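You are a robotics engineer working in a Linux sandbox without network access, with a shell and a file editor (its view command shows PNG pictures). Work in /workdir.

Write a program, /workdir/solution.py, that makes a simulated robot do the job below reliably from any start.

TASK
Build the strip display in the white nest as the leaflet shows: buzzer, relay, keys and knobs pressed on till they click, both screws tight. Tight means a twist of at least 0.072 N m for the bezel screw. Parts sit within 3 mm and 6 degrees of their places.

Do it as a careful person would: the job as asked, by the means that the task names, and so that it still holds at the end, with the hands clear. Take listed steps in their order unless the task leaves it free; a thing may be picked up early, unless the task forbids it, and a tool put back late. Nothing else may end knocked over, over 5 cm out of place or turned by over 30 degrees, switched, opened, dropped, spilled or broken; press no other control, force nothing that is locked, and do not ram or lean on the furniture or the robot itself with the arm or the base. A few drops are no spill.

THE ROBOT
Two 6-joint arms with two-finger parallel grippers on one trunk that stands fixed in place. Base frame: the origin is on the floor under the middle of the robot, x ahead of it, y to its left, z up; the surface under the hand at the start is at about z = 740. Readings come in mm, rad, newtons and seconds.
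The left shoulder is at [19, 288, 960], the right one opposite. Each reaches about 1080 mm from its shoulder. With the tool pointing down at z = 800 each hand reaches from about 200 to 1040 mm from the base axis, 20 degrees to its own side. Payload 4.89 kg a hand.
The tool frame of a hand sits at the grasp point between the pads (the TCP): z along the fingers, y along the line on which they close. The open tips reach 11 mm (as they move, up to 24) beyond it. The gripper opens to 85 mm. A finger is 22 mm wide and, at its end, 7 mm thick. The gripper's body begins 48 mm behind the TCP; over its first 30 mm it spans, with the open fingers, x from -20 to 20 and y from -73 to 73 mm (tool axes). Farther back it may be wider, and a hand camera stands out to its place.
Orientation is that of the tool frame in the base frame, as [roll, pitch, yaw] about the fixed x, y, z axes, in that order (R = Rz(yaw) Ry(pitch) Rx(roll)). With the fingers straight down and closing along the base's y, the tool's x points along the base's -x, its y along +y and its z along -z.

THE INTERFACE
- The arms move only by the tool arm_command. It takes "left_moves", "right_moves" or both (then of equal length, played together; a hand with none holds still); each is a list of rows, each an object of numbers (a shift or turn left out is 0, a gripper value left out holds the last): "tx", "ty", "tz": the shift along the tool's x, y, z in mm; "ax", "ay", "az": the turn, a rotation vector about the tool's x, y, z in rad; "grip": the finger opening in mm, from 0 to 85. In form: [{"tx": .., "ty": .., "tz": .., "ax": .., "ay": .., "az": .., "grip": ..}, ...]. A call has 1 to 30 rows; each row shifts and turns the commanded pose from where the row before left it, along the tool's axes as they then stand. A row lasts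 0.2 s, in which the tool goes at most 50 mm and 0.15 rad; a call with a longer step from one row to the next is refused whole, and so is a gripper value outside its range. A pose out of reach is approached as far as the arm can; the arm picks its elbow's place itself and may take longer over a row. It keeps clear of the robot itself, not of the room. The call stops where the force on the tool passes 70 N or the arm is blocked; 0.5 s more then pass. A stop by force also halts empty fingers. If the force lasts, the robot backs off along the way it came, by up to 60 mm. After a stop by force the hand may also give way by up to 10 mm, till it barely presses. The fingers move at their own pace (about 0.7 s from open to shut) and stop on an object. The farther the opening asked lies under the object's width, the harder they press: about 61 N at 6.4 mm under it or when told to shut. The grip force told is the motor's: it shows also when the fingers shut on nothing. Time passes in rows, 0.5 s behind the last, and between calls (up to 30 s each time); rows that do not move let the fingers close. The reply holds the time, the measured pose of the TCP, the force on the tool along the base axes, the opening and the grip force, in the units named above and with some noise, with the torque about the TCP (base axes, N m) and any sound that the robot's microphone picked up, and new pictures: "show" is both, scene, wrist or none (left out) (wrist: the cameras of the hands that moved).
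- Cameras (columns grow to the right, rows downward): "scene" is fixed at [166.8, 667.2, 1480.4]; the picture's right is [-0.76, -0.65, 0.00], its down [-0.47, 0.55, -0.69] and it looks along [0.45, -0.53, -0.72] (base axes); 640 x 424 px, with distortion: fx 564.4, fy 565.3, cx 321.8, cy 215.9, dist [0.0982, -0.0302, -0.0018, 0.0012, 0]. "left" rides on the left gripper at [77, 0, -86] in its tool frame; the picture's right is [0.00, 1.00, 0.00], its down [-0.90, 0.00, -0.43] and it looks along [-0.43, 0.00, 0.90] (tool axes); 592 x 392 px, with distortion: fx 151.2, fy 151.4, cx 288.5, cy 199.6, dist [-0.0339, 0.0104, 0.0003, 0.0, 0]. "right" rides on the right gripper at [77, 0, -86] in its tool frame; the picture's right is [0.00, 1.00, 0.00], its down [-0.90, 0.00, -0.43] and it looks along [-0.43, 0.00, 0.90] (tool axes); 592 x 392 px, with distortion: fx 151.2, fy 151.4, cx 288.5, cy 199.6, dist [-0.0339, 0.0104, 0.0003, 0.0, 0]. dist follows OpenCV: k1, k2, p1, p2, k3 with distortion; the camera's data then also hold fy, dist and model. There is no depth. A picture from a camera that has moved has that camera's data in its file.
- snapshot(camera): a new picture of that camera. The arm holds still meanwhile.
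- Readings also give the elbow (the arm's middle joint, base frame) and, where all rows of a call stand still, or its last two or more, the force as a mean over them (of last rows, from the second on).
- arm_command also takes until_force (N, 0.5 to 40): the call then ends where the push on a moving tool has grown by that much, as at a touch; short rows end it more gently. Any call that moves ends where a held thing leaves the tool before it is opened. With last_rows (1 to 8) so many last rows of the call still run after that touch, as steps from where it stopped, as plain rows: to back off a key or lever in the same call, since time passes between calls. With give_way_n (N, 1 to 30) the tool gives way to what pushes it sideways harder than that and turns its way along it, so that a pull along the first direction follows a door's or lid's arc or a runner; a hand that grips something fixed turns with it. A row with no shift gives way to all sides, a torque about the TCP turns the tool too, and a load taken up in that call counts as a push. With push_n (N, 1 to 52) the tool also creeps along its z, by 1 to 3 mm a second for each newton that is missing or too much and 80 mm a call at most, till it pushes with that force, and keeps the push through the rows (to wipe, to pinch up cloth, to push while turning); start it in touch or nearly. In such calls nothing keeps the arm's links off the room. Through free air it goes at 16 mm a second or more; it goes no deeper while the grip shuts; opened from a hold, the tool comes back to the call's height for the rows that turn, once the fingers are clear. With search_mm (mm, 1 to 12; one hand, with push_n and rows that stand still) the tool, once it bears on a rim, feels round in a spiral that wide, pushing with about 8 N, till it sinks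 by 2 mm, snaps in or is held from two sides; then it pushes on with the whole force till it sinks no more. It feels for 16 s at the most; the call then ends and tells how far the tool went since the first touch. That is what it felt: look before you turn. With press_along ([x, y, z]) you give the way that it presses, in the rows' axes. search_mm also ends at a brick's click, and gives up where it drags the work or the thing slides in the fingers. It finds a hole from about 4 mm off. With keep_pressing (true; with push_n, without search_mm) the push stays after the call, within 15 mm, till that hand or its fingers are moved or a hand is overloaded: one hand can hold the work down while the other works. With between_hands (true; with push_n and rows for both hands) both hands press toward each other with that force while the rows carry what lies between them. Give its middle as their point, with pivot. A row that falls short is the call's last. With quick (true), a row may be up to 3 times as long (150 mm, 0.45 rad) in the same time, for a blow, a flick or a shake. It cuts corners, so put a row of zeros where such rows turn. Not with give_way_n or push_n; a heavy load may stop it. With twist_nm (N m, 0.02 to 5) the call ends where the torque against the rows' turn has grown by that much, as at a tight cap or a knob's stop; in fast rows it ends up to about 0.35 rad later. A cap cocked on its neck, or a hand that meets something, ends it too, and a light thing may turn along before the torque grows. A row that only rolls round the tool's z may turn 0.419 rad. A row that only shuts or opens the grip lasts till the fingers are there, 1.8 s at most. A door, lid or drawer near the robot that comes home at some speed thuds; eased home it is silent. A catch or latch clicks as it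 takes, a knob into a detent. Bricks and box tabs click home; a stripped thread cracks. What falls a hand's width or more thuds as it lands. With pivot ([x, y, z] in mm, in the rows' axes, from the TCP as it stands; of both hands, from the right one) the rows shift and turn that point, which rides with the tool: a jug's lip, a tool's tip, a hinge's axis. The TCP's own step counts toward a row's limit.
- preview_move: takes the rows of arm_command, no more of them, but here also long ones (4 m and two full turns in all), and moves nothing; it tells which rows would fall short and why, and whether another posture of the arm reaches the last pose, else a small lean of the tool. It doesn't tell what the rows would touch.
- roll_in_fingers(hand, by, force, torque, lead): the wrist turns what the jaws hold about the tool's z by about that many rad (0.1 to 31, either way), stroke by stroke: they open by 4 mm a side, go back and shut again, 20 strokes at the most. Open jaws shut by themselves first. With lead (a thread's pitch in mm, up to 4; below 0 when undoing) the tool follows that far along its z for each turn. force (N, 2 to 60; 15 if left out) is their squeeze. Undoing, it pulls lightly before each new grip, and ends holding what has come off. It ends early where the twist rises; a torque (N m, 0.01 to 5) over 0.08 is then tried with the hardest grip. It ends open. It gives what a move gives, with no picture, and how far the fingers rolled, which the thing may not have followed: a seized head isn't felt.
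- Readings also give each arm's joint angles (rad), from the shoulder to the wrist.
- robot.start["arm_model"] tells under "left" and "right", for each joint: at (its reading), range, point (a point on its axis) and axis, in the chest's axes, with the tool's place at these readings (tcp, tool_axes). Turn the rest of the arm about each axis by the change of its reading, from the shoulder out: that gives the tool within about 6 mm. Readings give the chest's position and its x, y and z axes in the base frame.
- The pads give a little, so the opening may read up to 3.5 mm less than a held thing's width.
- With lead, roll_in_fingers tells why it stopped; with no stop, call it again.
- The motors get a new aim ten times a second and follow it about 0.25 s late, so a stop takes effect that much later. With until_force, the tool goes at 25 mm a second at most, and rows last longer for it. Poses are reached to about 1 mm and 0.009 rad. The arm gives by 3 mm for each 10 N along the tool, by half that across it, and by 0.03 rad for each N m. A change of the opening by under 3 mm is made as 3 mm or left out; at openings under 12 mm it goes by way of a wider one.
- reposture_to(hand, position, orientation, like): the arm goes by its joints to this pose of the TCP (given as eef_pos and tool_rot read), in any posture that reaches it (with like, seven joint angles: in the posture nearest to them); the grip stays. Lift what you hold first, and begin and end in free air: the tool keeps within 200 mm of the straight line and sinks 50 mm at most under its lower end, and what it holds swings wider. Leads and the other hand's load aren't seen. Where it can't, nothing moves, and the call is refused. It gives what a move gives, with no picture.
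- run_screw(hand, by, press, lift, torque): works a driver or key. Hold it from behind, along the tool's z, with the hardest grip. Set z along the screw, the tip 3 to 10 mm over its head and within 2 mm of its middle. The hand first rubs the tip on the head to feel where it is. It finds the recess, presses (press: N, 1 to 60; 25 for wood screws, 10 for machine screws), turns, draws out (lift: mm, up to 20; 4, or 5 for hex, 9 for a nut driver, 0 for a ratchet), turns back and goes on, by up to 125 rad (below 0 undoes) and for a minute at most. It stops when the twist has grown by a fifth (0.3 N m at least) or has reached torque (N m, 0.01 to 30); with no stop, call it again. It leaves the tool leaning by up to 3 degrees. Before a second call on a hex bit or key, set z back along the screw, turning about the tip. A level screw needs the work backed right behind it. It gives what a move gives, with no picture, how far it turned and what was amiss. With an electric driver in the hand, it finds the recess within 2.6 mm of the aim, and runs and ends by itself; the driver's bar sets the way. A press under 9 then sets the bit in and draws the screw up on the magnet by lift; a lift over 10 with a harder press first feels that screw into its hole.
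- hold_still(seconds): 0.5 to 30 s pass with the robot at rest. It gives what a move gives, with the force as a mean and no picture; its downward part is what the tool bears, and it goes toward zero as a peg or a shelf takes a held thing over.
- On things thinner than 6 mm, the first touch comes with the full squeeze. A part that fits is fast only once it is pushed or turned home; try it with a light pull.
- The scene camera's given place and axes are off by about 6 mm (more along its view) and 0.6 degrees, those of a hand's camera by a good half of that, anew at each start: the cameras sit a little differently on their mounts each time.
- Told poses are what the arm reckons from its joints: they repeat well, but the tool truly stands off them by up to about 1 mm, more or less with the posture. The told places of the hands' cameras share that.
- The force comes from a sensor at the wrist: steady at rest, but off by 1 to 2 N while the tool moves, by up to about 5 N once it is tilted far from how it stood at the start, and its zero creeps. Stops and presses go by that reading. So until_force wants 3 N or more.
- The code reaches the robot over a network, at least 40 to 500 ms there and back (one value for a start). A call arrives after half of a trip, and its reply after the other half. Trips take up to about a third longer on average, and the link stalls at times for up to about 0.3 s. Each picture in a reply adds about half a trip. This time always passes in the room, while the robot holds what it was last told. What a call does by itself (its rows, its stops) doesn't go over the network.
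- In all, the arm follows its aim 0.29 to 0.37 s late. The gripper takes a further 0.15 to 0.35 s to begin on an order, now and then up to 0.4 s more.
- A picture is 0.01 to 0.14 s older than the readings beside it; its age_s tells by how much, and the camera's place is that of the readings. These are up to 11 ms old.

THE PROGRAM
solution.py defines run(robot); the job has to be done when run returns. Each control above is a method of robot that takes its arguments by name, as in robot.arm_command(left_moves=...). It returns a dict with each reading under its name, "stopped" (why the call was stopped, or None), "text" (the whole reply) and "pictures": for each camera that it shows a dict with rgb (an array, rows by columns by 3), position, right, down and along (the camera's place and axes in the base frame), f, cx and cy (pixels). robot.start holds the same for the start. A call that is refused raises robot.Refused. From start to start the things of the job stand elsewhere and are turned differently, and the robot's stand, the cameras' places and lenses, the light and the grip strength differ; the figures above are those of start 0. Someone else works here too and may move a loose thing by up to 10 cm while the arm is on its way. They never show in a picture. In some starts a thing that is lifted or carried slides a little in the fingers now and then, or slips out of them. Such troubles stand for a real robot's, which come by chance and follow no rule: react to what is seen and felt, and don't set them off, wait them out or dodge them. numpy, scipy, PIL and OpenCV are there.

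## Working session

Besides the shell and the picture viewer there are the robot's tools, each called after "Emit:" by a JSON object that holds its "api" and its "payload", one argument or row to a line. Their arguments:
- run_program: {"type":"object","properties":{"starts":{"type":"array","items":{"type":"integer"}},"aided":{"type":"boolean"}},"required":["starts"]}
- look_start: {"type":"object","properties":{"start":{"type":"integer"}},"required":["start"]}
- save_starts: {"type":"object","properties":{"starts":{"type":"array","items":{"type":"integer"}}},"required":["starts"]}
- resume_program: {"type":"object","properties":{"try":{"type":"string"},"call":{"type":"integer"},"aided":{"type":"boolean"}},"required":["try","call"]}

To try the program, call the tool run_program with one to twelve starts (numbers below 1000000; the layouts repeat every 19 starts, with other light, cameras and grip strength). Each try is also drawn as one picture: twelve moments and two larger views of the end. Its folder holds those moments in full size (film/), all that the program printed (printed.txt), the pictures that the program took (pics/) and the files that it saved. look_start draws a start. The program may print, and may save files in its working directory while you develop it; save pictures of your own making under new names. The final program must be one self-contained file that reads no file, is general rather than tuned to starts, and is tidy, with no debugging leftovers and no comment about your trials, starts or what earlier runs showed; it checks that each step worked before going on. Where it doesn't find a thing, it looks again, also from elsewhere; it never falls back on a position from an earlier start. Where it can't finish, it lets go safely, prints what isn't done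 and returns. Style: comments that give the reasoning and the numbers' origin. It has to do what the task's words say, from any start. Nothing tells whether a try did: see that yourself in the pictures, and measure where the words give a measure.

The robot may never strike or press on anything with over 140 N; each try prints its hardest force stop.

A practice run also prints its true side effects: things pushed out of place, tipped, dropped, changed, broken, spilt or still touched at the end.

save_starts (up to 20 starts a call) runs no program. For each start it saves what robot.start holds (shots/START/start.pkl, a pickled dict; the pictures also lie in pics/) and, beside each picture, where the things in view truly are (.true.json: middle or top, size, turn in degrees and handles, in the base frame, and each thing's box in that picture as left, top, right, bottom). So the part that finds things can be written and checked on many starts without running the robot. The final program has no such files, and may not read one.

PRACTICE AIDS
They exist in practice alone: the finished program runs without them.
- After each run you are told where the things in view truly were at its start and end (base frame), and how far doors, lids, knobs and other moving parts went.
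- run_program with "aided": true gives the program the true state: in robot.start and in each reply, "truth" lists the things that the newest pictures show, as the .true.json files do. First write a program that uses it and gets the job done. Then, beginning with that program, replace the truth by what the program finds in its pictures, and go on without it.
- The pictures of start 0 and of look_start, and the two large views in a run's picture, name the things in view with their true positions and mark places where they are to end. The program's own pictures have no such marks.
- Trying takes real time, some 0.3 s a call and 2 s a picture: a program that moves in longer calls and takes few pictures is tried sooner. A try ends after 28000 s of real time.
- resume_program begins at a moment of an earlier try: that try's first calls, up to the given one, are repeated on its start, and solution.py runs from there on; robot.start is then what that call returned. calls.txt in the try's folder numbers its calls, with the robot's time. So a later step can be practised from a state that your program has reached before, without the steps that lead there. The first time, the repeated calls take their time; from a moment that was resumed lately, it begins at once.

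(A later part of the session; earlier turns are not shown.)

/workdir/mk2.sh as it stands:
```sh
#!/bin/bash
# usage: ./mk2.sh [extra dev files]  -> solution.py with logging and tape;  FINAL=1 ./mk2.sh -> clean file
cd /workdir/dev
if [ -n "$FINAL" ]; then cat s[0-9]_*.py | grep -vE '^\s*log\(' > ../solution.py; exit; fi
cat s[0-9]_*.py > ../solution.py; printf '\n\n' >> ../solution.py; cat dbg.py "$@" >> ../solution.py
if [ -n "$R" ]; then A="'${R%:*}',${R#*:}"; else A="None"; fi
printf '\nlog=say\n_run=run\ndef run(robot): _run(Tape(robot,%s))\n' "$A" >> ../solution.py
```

View /workdir/tmp/o.png

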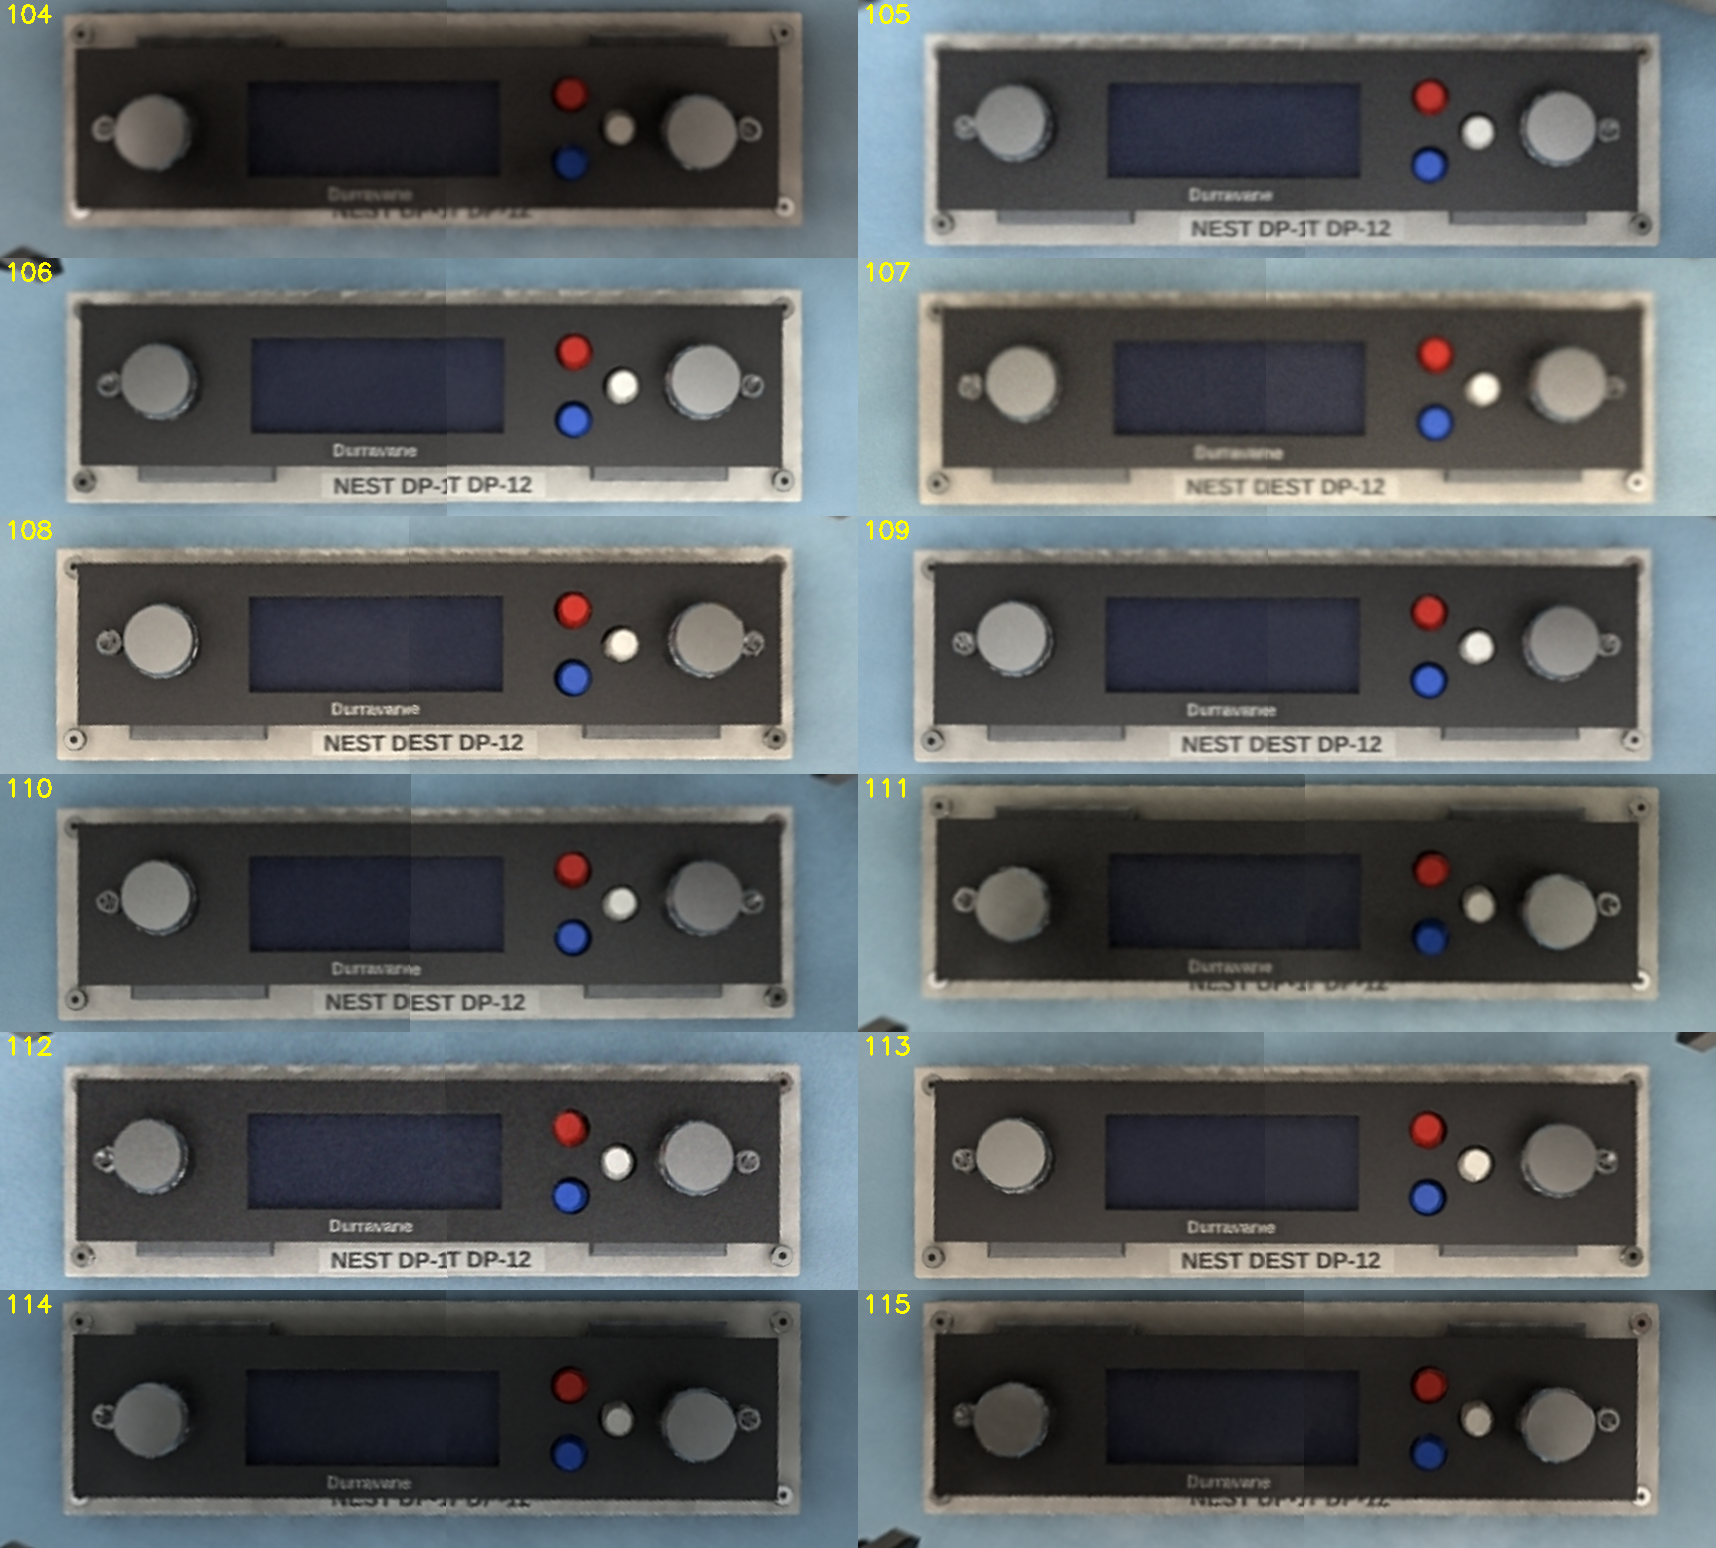

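```bash
cd /workdir && FINAL=1 ./mk2.sh && python3 tmp/lint.py; wc solution.py; md5sum solution.py; grep -n "open(\|pickle\|imwrite\|log(\|dbg\|truth" solution.py | head
```

```text
unused def run
2390 lines 
  2389  16126 123732 solution.py
ca668a181a0261979d807c9f6b1082db  solution.py
168:        c = np.log(cv2.GaussianBlur(self.rgb, (0, 0), 0.5) + 6)
```

```bash
cd /workdir && cp solution.py tmp/final_047.py
```

```text
(no output)
```

Emit:
{"api": "run_program", "payload": {
  "starts": [116,117,118,119,120,121,123,124,125,126,127,128]
}}

```text
start 116: the program ran to its end; ended at 1238 s after 407 calls; force stops 0; side effects: none; picture: runs/047_start116/film.png
truly, at the start (base frame, mm): rear housing middle [724.0, 285.0, 755.0], turned -94.0 degrees; circuit board middle [592.0, 273.0, 757.0], turned 99.0 degrees; orange spacer middle [484.0, 187.0, 745.0], turned -122.0 degrees; orange spacer middle [730.0, -36.0, 745.0], turned 152.0 degrees; orange spacer middle [641.0, -186.0, 745.0], turned 71.0 degrees; orange spacer middle [751.0, 105.0, 745.0], turned -109.0 degrees; screen module middle [490.0, -80.0, 744.0], turned 98.0 degrees; front bezel middle [490.0, 341.0, 752.0], turned -90.0 degrees; round buzzer middle [460.0, 87.0, 745.0], turned 73.0 degrees; yellow relay middle [431.0, -24.0, 745.0], turned -33.0 degrees; red key cap middle [445.0, -296.0, 745.0], turned 0.0 degrees; blue key cap middle [521.0, -170.0, 745.0], turned -62.0 degrees; white key cap middle [572.0, -1.0, 745.0], turned 164.0 degrees; bezel screw middle [528.0, -378.0, 743.0], turned -169.0 degrees; bezel screw middle [755.0, -66.0, 743.0], turned 47.0 degrees; silver knob middle [459.0, -175.0, 747.0], turned 23.0 degrees
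truly, at the end (base frame, mm): rear housing middle [635.0, 6.0, 767.0], turned -90.0 degrees; screen module middle [635.0, 20.0, 778.0], turned 89.0 degrees; front bezel middle [635.0, 0.0, 773.0], turned -90.0 degrees; red key cap middle [647.0, -50.0, 777.0], turned -122.0 degrees; blue key cap middle [623.0, -50.0, 777.0], turned 128.0 degrees; white key cap middle [635.0, -67.0, 777.0], turned -105.0 degrees; bezel screw middle [635.0, -112.0, 779.0], turned 167.0 degrees; silver knob middle [634.0, -92.0, 793.0], turned -5.0 degrees; silver knob middle [636.0, 92.0, 793.0], turned 2.0 degrees
A screw is tight: it has borne 0.14 N m.
A screw is tight: it has borne 0.10 N m.
The strip display is built.

start 117: the program ran to its end; ended at 1180 s after 452 calls; force stops 0; side effects: none; picture: runs/047_start117/film.png
truly, at the start (base frame, mm): rear housing middle [751.0, 226.0, 755.0], turned -169.0 degrees; circuit board middle [571.0, 199.0, 757.0], turned -97.0 degrees; orange spacer middle [491.0, 29.0, 745.0], turned 100.0 degrees; orange spacer middle [399.0, -167.0, 745.0], turned -153.0 degrees; orange spacer middle [409.0, -220.0, 745.0], turned -27.0 degrees; orange spacer middle [570.0, -284.0, 745.0], turned 54.0 degrees; screen module middle [481.0, -504.0, 744.0], turned -11.0 degrees; front bezel middle [419.0, 46.0, 752.0], turned 83.0 degrees; round buzzer middle [650.0, 149.0, 745.0], turned -162.0 degrees; yellow relay middle [502.0, -167.0, 745.0], turned -115.0 degrees; red key cap middle [397.0, -396.0, 745.0], turned -8.0 degrees; blue key cap middle [698.0, -47.0, 745.0], turned 83.0 degrees; white key cap middle [467.0, -277.0, 745.0], turned 128.0 degrees; bezel screw middle [516.0, -282.0, 743.0], turned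 -114.0 degrees; bezel screw middle [492.0, -216.0, 743.0], turned 98.0 degrees; silver knob middle [670.0, 36.0, 747.0], turned -110.0 degrees
truly, at the end (base frame, mm): rear housing middle [585.0, -94.0, 767.0], turned -90.0 degrees; circuit board middle [585.0, -100.0, 778.0], turned -90.0 degrees; orange spacer middle [600.0, -132.0, 768.0], turned -25.0 degrees; orange spacer middle [570.0, -132.0, 768.0], turned 70.0 degrees; screen module middle [585.0, -81.0, 778.0], turned -90.0 degrees; front bezel middle [585.0, -100.0, 773.0], turned -90.0 degrees; red key cap middle [597.0, -150.0, 777.0], turned 24.0 degrees; blue key cap middle [573.0, -150.0, 777.0], turned -152.0 degrees; white key cap middle [585.0, -167.0, 777.0], turned -105.0 degrees; bezel screw middle [585.0, -212.0, 779.0], turned 168.0 degrees; bezel screw middle [585.0, 12.0, 779.0], turned -50.0 degrees; silver knob middle [585.0, -8.0, 793.0], turned -82.0 degrees; silver knob middle [585.0, -192.0, 793.0], turned -165.0 degrees
Again, since the board isn't where it was.
A screw is tight: it has borne 0.17 N m.
A screw is tight: it has borne 0.18 N m.
The strip display is built.

start 118: the program ran to its end; ended at 1461 s after 545 calls; force stops 0; side effects: none; picture: runs/047_start118/film.png
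truly, at the start (base frame, mm): rear housing middle [738.0, 308.0, 755.0], turned 97.0 degrees; circuit board middle [597.0, 230.0, 757.0], turned -86.0 degrees; orange spacer middle [748.0, 141.0, 745.0], turned -18.0 degrees; orange spacer middle [536.0, 85.0, 745.0], turned 159.0 degrees; orange spacer middle [743.0, -67.0, 745.0], turned -91.0 degrees; orange spacer middle [701.0, 112.0, 745.0], turned 39.0 degrees; screen module middle [482.0, -142.0, 744.0], turned -165.0 degrees; front bezel middle [509.0, 266.0, 752.0], turned -90.0 degrees; round buzzer middle [450.0, 215.0, 745.0], turned 145.0 degrees; yellow relay middle [531.0, 53.0, 745.0], turned -13.0 degrees; red key cap middle [558.0, -366.0, 745.0], turned -50.0 degrees; blue key cap middle [571.0, -163.0, 745.0], turned -31.0 degrees; white key cap middle [549.0, -35.0, 745.0], turned 132.0 degrees; bezel screw middle [569.0, -261.0, 743.0], turned 99.0 degrees; bezel screw middle [458.0, -251.0, 743.0], turned -55.0 degrees; silver knob middle [439.0, -38.0, 747.0], turned 22.0 degrees
truly, at the end (base frame, mm): rear housing middle [635.0, -44.0, 767.0], turned -90.0 degrees; circuit board middle [635.0, -51.0, 778.0], turned -90.0 degrees; screen module middle [635.0, -32.0, 778.0], turned -90.0 degrees; front bezel middle [635.0, -51.0, 773.0], turned -90.0 degrees; red key cap middle [647.0, -101.0, 777.0], turned -122.0 degrees; blue key cap middle [623.0, -101.0, 777.0], turned -177.0 degrees; white key cap middle [635.0, -118.0, 777.0], turned -105.0 degrees; bezel screw middle [635.0, -162.0, 779.0], turned -169.0 degrees; silver knob middle [635.0, 41.0, 793.0], turned 3.0 degrees; silver knob middle [635.0, -143.0, 793.0], turned -175.0 degrees
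Again, since the housing has left the fingers.
Again, since the housing isn't where it was.
Again, since the spacer has left the fingers.
Again, since the screw has left the fingers.
A screw is tight: it has borne 0.22 N m.
A screw is tight: it has borne 0.13 N m.
The strip display is built.

start 119: the program ran to its end; ended at 1151 s after 446 calls; force stops 0; side effects: none; picture: runs/047_start119/film.png
truly, at the start (base frame, mm): rear housing middle [699.0, 401.0, 755.0], turned 102.0 degrees; circuit board middle [583.0, 426.0, 757.0], turned -83.0 degrees; orange spacer middle [523.0, 192.0, 745.0], turned 117.0 degrees; orange spacer middle [434.0, 211.0, 745.0], turned 101.0 degrees; orange spacer middle [431.0, -8.0, 745.0], turned -141.0 degrees; orange spacer middle [508.0, -264.0, 745.0], turned 119.0 degrees; screen module middle [741.0, 40.0, 744.0], turned 106.0 degrees; front bezel middle [503.0, 439.0, 752.0], turned -90.0 degrees; round buzzer middle [454.0, 164.0, 745.0], turned 118.0 degrees; yellow relay middle [518.0, 274.0, 745.0], turned 35.0 degrees; red key cap middle [739.0, 230.0, 745.0], turned -52.0 degrees; blue key cap middle [494.0, 85.0, 745.0], turned 158.0 degrees; white key cap middle [470.0, -2.0, 745.0], turned 17.0 degrees; bezel screw middle [551.0, 150.0, 743.0], turned -69.0 degrees; bezel screw middle [407.0, 127.0, 743.0], turned -146.0 degrees; silver knob middle [538.0, 26.0, 747.0], turned 164.0 degrees
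truly, at the end (base frame, mm): rear housing middle [635.0, 106.0, 767.0], turned -90.0 degrees; screen module middle [635.0, 119.0, 778.0], turned 90.0 degrees; front bezel middle [635.0, 100.0, 773.0], turned -90.0 degrees; red key cap middle [646.0, 50.0, 777.0], turned 101.0 degrees; blue key cap middle [622.0, 50.0, 777.0], turned -15.0 degrees; white key cap middle [634.0, 33.0, 777.0], turned -97.0 degrees; bezel screw middle [635.0, 212.0, 779.0], turned 22.0 degrees; silver knob middle [635.0, 192.0, 793.0], turned 179.0 degrees; silver knob middle [634.0, 8.0, 793.0], turned -115.0 degrees
Again, since the housing has left the fingers.
Again, since the fingers didn't shut on the screw.
A screw is tight: it has borne 0.10 N m.
A screw is tight: it has borne 0.10 N m.
The strip display is built.

start 120: the program ran to its end; ended at 1137 s after 449 calls; force stops 0; side effects: none; picture: runs/047_start120/film.png
truly, at the start (base frame, mm): rear housing middle [594.0, 161.0, 755.0], turned -92.0 degrees; circuit board middle [492.0, 186.0, 757.0], turned -106.0 degrees; orange spacer middle [408.0, -5.0, 745.0], turned -1.0 degrees; orange spacer middle [397.0, -154.0, 745.0], turned -140.0 degrees; orange spacer middle [546.0, -269.0, 745.0], turned 98.0 degrees; orange spacer middle [593.0, -85.0, 745.0], turned -80.0 degrees; screen module middle [483.0, -409.0, 744.0], turned 3.0 degrees; front bezel middle [343.0, 198.0, 752.0], turned 101.0 degrees; round buzzer middle [382.0, -227.0, 745.0], turned 59.0 degrees; yellow relay middle [578.0, -188.0, 745.0], turned -19.0 degrees; red key cap middle [629.0, -265.0, 745.0], turned -5.0 degrees; blue key cap middle [631.0, -202.0, 745.0], turned 177.0 degrees; white key cap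 middle [359.0, -49.0, 745.0], turned -106.0 degrees; bezel screw middle [561.0, -44.0, 743.0], turned 166.0 degrees; bezel screw middle [344.0, -187.0, 743.0], turned 142.0 degrees; silver knob middle [296.0, -45.0, 747.0], turned 64.0 degrees
truly, at the end (base frame, mm): rear housing middle [485.0, -94.0, 767.0], turned -90.0 degrees; circuit board middle [485.0, -100.0, 778.0], turned -90.0 degrees; orange spacer middle [470.0, -132.0, 768.0], turned -155.0 degrees; screen module middle [485.0, -81.0, 778.0], turned -91.0 degrees; front bezel middle [485.0, -99.0, 773.0], turned -90.0 degrees; red key cap middle [497.0, -150.0, 777.0], turned 152.0 degrees; blue key cap middle [473.0, -150.0, 777.0], turned -102.0 degrees; white key cap middle [485.0, -167.0, 777.0], turned 77.0 degrees; bezel screw middle [485.0, -212.0, 779.0], turned 136.0 degrees; silver knob middle [485.0, -192.0, 793.0], turned 78.0 degrees; silver knob middle [486.0, -8.0, 793.0], turned 71.0 degrees; cross screwdriver middle [622.0, -454.0, 841.0], turned -105.0 degrees
A screw is tight: it has borne 0.14 N m.
A screw is tight: it has borne 0.17 N m.
The strip display is built.

start 121: the program ran to its end; ended at 1085 s after 376 calls; force stops 0; side effects: none; picture: runs/047_start121/film.png
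truly, at the start (base frame, mm): rear housing middle [639.0, 82.0, 755.0], turned -91.0 degrees; circuit board middle [538.0, 257.0, 757.0], turned -88.0 degrees; orange spacer middle [363.0, 89.0, 745.0], turned 60.0 degrees; orange spacer middle [403.0, -46.0, 745.0], turned 171.0 degrees; orange spacer middle [434.0, -187.0, 745.0], turned -31.0 degrees; orange spacer middle [470.0, 83.0, 745.0], turned -8.0 degrees; screen module middle [555.0, -280.0, 744.0], turned 174.0 degrees; front bezel middle [383.0, 280.0, 752.0], turned -98.0 degrees; round buzzer middle [652.0, 343.0, 745.0], turned 1.0 degrees; yellow relay middle [411.0, 71.0, 745.0], turned -10.0 degrees; red key cap middle [371.0, -108.0, 745.0], turned 68.0 degrees; blue key cap middle [463.0, 123.0, 745.0], turned -101.0 degrees; white key cap middle [395.0, -166.0, 745.0], turned -46.0 degrees; bezel screw middle [457.0, -93.0, 743.0], turned -146.0 degrees; bezel screw middle [474.0, -251.0, 743.0], turned -5.0 degrees; silver knob middle [353.0, -39.0, 747.0], turned 17.0 degrees
truly, at the end (base frame, mm): rear housing middle [535.0, -43.0, 767.0], turned -90.0 degrees; circuit board middle [535.0, -49.0, 778.0], turned -90.0 degrees; orange spacer middle [550.0, 21.0, 768.0], turned 171.0 degrees; orange spacer middle [520.0, -81.0, 768.0], turned -85.0 degrees; screen module middle [535.0, -30.0, 778.0], turned 90.0 degrees; front bezel middle [535.0, -49.0, 773.0], turned -90.0 degrees; yellow relay middle [535.0, -22.0, 768.0], turned 90.0 degrees; red key cap middle [547.0, -99.0, 777.0], turned -135.0 degrees; blue key cap middle [523.0, -99.0, 777.0], turned 135.0 degrees; white key cap middle [535.0, -116.0, 777.0], turned 89.0 degrees; bezel screw middle [535.0, -161.0, 779.0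], turned 137.0 degrees; silver knob middle [535.0, 43.0, 793.0], turned 2.0 degrees; silver knob middle [535.0, -141.0, 793.0], turned -157.0 degrees
A screw is tight: it has borne 0.11 N m.
A screw is tight: it has borne 0.12 N m.
The strip display is built.

start 123: the program ran to its end; ended at 1098 s after 402 calls; force stops 0; side effects: none; picture: runs/047_start123/film.png
truly, at the start (base frame, mm): rear housing middle [706.0, 244.0, 755.0], turned -81.0 degrees; circuit board middle [586.0, 293.0, 757.0], turned -87.0 degrees; orange spacer middle [721.0, 10.0, 745.0], turned 118.0 degrees; orange spacer middle [429.0, 198.0, 745.0], turned 12.0 degrees; orange spacer middle [521.0, -65.0, 745.0], turned 80.0 degrees; orange spacer middle [437.0, -41.0, 745.0], turned 80.0 degrees; screen module middle [615.0, -489.0, 744.0], turned -139.0 degrees; front bezel middle [501.0, 152.0, 752.0], turned -84.0 degrees; round buzzer middle [518.0, -24.0, 745.0], turned 99.0 degrees; yellow relay middle [434.0, 5.0, 745.0], turned -76.0 degrees; red key cap middle [645.0, -346.0, 745.0], turned -141.0 degrees; blue key cap middle [482.0, -233.0, 745.0], turned 107.0 degrees; white key cap middle [525.0, -266.0, 745.0], turned -133.0 degrees; bezel screw middle [492.0, -108.0, 743.0], turned -128.0 degrees; bezel screw middle [659.0, -300.0, 743.0], turned 29.0 degrees; silver knob middle [447.0, -154.0, 747.0], turned -103.0 degrees
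truly, at the end (base frame, mm): rear housing middle [635.0, -94.0, 767.0], turned -90.0 degrees; circuit board middle [635.0, -101.0, 778.0], turned -91.0 degrees; orange spacer middle [620.0, -30.0, 768.0], turned -63.0 degrees; screen module middle [635.0, -81.0, 778.0], turned -91.0 degrees; front bezel middle [635.0, -100.0, 773.0], turned -90.0 degrees; red key cap middle [646.0, -151.0, 777.0], turned 104.0 degrees; blue key cap middle [622.0, -150.0, 777.0], turned -136.0 degrees; white key cap middle [634.0, -168.0, 777.0], turned 50.0 degrees; bezel screw middle [635.0, -212.0, 779.0], turned -172.0 degrees; silver knob middle [634.0, -193.0, 793.0], turned -118.0 degrees; silver knob middle [636.0, -9.0, 793.0], turned -141.0 degrees
A screw is tight: it has borne 0.15 N m.
A screw is tight: it has borne 0.17 N m.
The strip display is built.

start 124: the program ran to its end; ended at 1082 s after 404 calls; force stops 0; side effects: none; picture: runs/047_start124/film.png
truly, at the start (base frame, mm): rear housing middle [640.0, 418.0, 755.0], turned -101.0 degrees; circuit board middle [550.0, 320.0, 757.0], turned -89.0 degrees; orange spacer middle [686.0, -21.0, 745.0], turned 131.0 degrees; orange spacer middle [697.0, -58.0, 745.0], turned 151.0 degrees; orange spacer middle [371.0, 204.0, 745.0], turned -159.0 degrees; orange spacer middle [661.0, 27.0, 745.0], turned 175.0 degrees; screen module middle [503.0, -430.0, 744.0], turned -28.0 degrees; front bezel middle [447.0, 194.0, 752.0], turned -93.0 degrees; round buzzer middle [400.0, -38.0, 745.0], turned -66.0 degrees; yellow relay middle [479.0, 13.0, 745.0], turned -164.0 degrees; red key cap middle [492.0, -172.0, 745.0], turned 1.0 degrees; blue key cap middle [594.0, -392.0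, 745.0], turned 136.0 degrees; white key cap middle [351.0, 135.0, 745.0], turned 66.0 degrees; bezel screw middle [547.0, -223.0, 743.0], turned 80.0 degrees; bezel screw middle [515.0, -105.0, 743.0], turned -123.0 degrees; silver knob middle [451.0, -58.0, 747.0], turned -96.0 degrees
truly, at the end (base frame, mm): rear housing middle [585.0, 6.0, 767.0], turned -90.0 degrees; circuit board middle [586.0, 0.0, 778.0], turned -90.0 degrees; orange spacer middle [570.0, -31.0, 768.0], turned 151.0 degrees; orange spacer middle [571.0, 70.0, 768.0], turned 129.0 degrees; screen module middle [586.0, 19.0, 778.0], turned -90.0 degrees; front bezel middle [585.0, 1.0, 773.0], turned -90.0 degrees; blue key cap middle [573.0, -50.0, 777.0], turned -90.0 degrees; white key cap middle [585.0, -67.0, 777.0], turned 68.0 degrees; bezel screw middle [585.0, -112.0, 779.0], turned 161.0 degrees; bezel screw middle [585.0, 112.0, 779.0], turned -55.0 degrees; silver knob middle [586.0, 92.0, 793.0], turned -98.0 degrees; silver knob middle [585.0, -92.0, 793.0], turned -7.0 degrees
truly, parts that move: way bar (green end pushed in: it drives in; red: o slides from -5 (shut) to 5 (open) mm: 5 at the start, 5 to 5 on the way, 5 at the end; electric cross screwdriver shaft turns from 0 (shut) to 360 (open) degrees: 0 at the start, 0 to 0 on the way, 0 at the end
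A screw is tight: it has borne 0.19 N m.
A screw is tight: it has borne 0.22 N m.
The strip display is built.

start 125: the program ran to its end; ended at 1069 s after 413 calls; force stops 0; side effects: none; picture: runs/047_start125/film.png
truly, at the start (base frame, mm): rear housing middle [717.0, 374.0, 755.0], turned 86.0 degrees; circuit board middle [612.0, 366.0, 757.0], turned -74.0 degrees; orange spacer middle [456.0, -248.0, 745.0], turned -4.0 degrees; orange spacer middle [476.0, 50.0, 745.0], turned 16.0 degrees; orange spacer middle [736.0, 209.0, 745.0], turned -172.0 degrees; orange spacer middle [502.0, -60.0, 745.0], turned -79.0 degrees; screen module middle [531.0, -359.0, 744.0], turned 63.0 degrees; front bezel middle [475.0, 387.0, 752.0], turned 93.0 degrees; round buzzer middle [754.0, 84.0, 745.0], turned -83.0 degrees; yellow relay middle [760.0, 19.0, 745.0], turned 45.0 degrees; red key cap middle [526.0, -14.0, 745.0], turned -173.0 degrees; blue key cap middle [499.0, 194.0, 745.0], turned -149.0 degrees; white key cap middle [535.0, 132.0, 745.0], turned -49.0 degrees; bezel screw middle [522.0, 23.0, 743.0], turned -104.0 degrees; bezel screw middle [476.0, -136.0, 743.0], turned 178.0 degrees; silver knob middle [467.0, 109.0, 747.0], turned -8.0 degrees
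truly, at the end (base frame, mm): rear housing middle [635.0, 56.0, 767.0], turned -90.0 degrees; circuit board middle [636.0, 49.0, 778.0], turned -90.0 degrees; screen module middle [635.0, 68.0, 778.0], turned 90.0 degrees; front bezel middle [635.0, 49.0, 773.0], turned -90.0 degrees; red key cap middle [648.0, -1.0, 777.0], turned 120.0 degrees; blue key cap middle [624.0, -1.0, 777.0], turned 43.0 degrees; white key cap middle [636.0, -18.0, 777.0], turned 108.0 degrees; bezel screw middle [635.0, 162.0, 779.0], turned -35.0 degrees; bezel screw middle [635.0, -62.0, 779.0], turned 145.0 degrees; silver knob middle [636.0, -43.0, 793.0], turned -4.0 degrees; silver knob middle [635.0, 141.0, 793.0], turned 75.0 degrees
Again, since the screen has left the fingers.
A screw is tight: it has borne 0.20 N m.
A screw is tight: it has borne 0.10 N m.
The strip display is built.

start 126: the program ran to its end; ended at 1248 s after 472 calls; force stops 0; side effects: none; picture: runs/047_start126/film.png
truly, at the start (base frame, mm): rear housing middle [652.0, 279.0, 755.0], turned -78.0 degrees; circuit board middle [550.0, 227.0, 757.0], turned -82.0 degrees; orange spacer middle [660.0, 77.0, 745.0], turned -3.0 degrees; orange spacer middle [471.0, -387.0, 745.0], turned -109.0 degrees; orange spacer middle [504.0, -177.0, 745.0], turned -163.0 degrees; orange spacer middle [505.0, -258.0, 745.0], turned 100.0 degrees; screen module middle [559.0, -270.0, 744.0], turned -81.0 degrees; front bezel middle [441.0, 319.0, 752.0], turned 91.0 degrees; round buzzer middle [686.0, 7.0, 745.0], turned -42.0 degrees; yellow relay middle [401.0, -156.0, 745.0], turned 52.0 degrees; red key cap middle [416.0, -212.0, 745.0], turned 27.0 degrees; blue key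 cap middle [477.0, -62.0, 745.0], turned 34.0 degrees; white key cap middle [653.0, -148.0, 745.0], turned 63.0 degrees; bezel screw middle [455.0, 116.0, 743.0], turned -98.0 degrees; bezel screw middle [629.0, -314.0, 743.0], turned -16.0 degrees; silver knob middle [497.0, 14.0, 747.0], turned -73.0 degrees
truly, at the end (base frame, mm): rear housing middle [585.0, -44.0, 767.0], turned -90.0 degrees; circuit board middle [585.0, -50.0, 778.0], turned -91.0 degrees; orange spacer middle [570.0, 21.0, 768.0], turned 67.0 degrees; screen module middle [585.0, -31.0, 778.0], turned -90.0 degrees; front bezel middle [585.0, -50.0, 773.0], turned -90.0 degrees; round buzzer middle [586.0, 2.0, 768.0], turned 19.0 degrees; red key cap middle [597.0, -100.0, 777.0], turned 179.0 degrees; blue key cap middle [573.0, -100.0, 777.0], turned -147.0 degrees; white key cap middle [584.0, -117.0, 777.0], turned -119.0 degrees; bezel screw middle [585.0, 62.0, 779.0], turned -51.0 degrees; bezel screw middle [585.0, -162.0, 779.0], turned 101.0 degrees; silver knob middle [586.0, 42.0, 793.0], turned -103.0 degrees; silver knob middle [584.0, -142.0, 793.0], turned -100.0 degrees
Again, since the spacer has left the fingers.
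A screw is tight: it has borne 0.11 N m.
A screw is tight: it has borne 0.12 N m.
The strip display is built.

start 127: the program ran to its end; ended at 1381 s after 482 calls; force stops 0; side effects: none; picture: runs/047_start127/film.png
truly, at the start (base frame, mm): rear housing middle [542.0, 277.0, 755.0], turned -67.0 degrees; circuit board middle [429.0, 357.0, 757.0], turned -88.0 degrees; orange spacer middle [586.0, 21.0, 745.0], turned 29.0 degrees; orange spacer middle [537.0, -106.0, 745.0], turned 68.0 degrees; orange spacer middle [244.0, 382.0, 745.0], turned 121.0 degrees; orange spacer middle [327.0, -58.0, 745.0], turned -69.0 degrees; screen module middle [311.0, -358.0, 744.0], turned -15.0 degrees; front bezel middle [304.0, 313.0, 752.0], turned -93.0 degrees; round buzzer middle [244.0, 228.0, 745.0], turned 18.0 degrees; yellow relay middle [247.0, 48.0, 745.0], turned 104.0 degrees; red key cap middle [375.0, -255.0, 745.0], turned -29.0 degrees; blue key cap middle [498.0, -15.0, 745.0], turned 140.0 degrees; white key cap middle [349.0, 120.0, 745.0], turned 148.0 degrees; bezel screw middle [280.0, -32.0, 743.0], turned -160.0 degrees; bezel screw middle [241.0, -276.0, 743.0], turned -67.0 degrees; silver knob middle [549.0, -38.0, 747.0], turned 138.0 degrees
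truly, at the end (base frame, mm): screen module middle [436.0, 18.0, 778.0], turned -90.0 degrees; front bezel middle [436.0, 0.0, 773.0], turned -90.0 degrees; red key cap middle [447.0, -51.0, 777.0], turned -138.0 degrees; blue key cap middle [423.0, -51.0, 777.0], turned 123.0 degrees; white key cap middle [435.0, -68.0, 777.0], turned -123.0 degrees; bezel screw middle [435.0, 112.0, 779.0], turned -11.0 degrees; silver knob middle [436.0, -93.0, 793.0], turned 137.0 degrees; silver knob middle [435.0, 91.0, 793.0], turned 162.0 degrees
Again, since the arm fell short of its aim.
Again, since the screen has left the fingers.
A screw is tight: it has borne 0.09 N m.
A screw is tight: it has borne 0.10 N m.
The strip display is built.

start 128: the program ran to its end; ended at 1287 s after 484 calls; force stops 0; side effects: none; picture: runs/047_start128/film.png
truly, at the start (base frame, mm): rear housing middle [702.0, 255.0, 755.0], turned -101.0 degrees; circuit board middle [560.0, 259.0, 757.0], turned -92.0 degrees; orange spacer middle [442.0, -63.0, 745.0], turned -85.0 degrees; orange spacer middle [426.0, -216.0, 745.0], turned -62.0 degrees; orange spacer middle [718.0, 10.0, 745.0], turned -90.0 degrees; orange spacer middle [484.0, 92.0, 745.0], turned -131.0 degrees; screen module middle [583.0, -365.0, 744.0], turned -122.0 degrees; front bezel middle [440.0, 356.0, 752.0], turned 109.0 degrees; round buzzer middle [497.0, 17.0, 745.0], turned 77.0 degrees; yellow relay middle [434.0, 68.0, 745.0], turned -136.0 degrees; red key cap middle [527.0, -232.0, 745.0], turned -100.0 degrees; blue key cap middle [649.0, -109.0, 745.0], turned 39.0 degrees; white key cap middle [426.0, 117.0, 745.0], turned -64.0 degrees; bezel screw middle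 [506.0, -69.0, 743.0], turned -113.0 degrees; bezel screw middle [454.0, -422.0, 743.0], turned -145.0 degrees; silver knob middle [449.0, -112.0, 747.0], turned 157.0 degrees
truly, at the end (base frame, mm): rear housing middle [585.0, -43.0, 767.0], turned -90.0 degrees; circuit board middle [585.0, -50.0, 778.0], turned -90.0 degrees; orange spacer middle [600.0, 21.0, 768.0], turned -90.0 degrees; screen module middle [585.0, -31.0, 778.0], turned -90.0 degrees; front bezel middle [585.0, -49.0, 773.0], turned -90.0 degrees; bezel screw middle [585.0, -161.0, 779.0], turned 161.0 degrees; silver knob middle [585.0, 42.0, 793.0], turned 156.0 degrees; silver knob middle [584.0, -142.0, 793.0], turned -85.0 degrees
Again, since the board doesn't sit as it should.
Again, since the board has left the fingers.
Again, since the spacer has left the fingers.
Again, since the screen has left the fingers.
Again, since the fingers didn't shut on the screw.
Again, since the screw couldn't be gripped where it was.
A screw is tight: it has borne 0.19 N m.
A screw is tight: it has borne 0.15 N m.
The strip display is built.
```

```bash
cd /workdir; ls runs/047_start128 runs/047_start128/film; ls runs/047_start128/pics | tail -12; tail -15 runs/047_start128/calls.txt | cut -c1-200
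```

```text
runs/047_start128:
calls.txt
film
film.png
pics
printed.txt
solution.py

runs/047_start128/film:
00_0s.png
01_48s.png
02_91s.png
03_141s.png
04_215s.png
05_328s.png
06_406s.png
07_569s.png
08_781s.png
09_979s.png
10_1145s.png
11_1287s.png
522_right.json
522_right.png
523_right.json
523_right.png
525_right.json
525_right.png
530_right.json
530_right.png
537_right.json
537_right.png
538_right.json
538_right.png
470 1254.5 s arm_command
471 1257.0 s arm_command
472 1258.1 s arm_command
473 1260.4 s arm_command
474 1261.8 s arm_command
475 1262.9 s arm_command
476 1265.2 s arm_command
477 1266.5 s arm_command
478 1269.2 s arm_command
479 1273.3 s arm_command
480 1274.5 s arm_command
481 1276.5 s arm_command
482 1279.7 s arm_command
483 1281.4 s arm_command
484 1286.8 s arm_command
```

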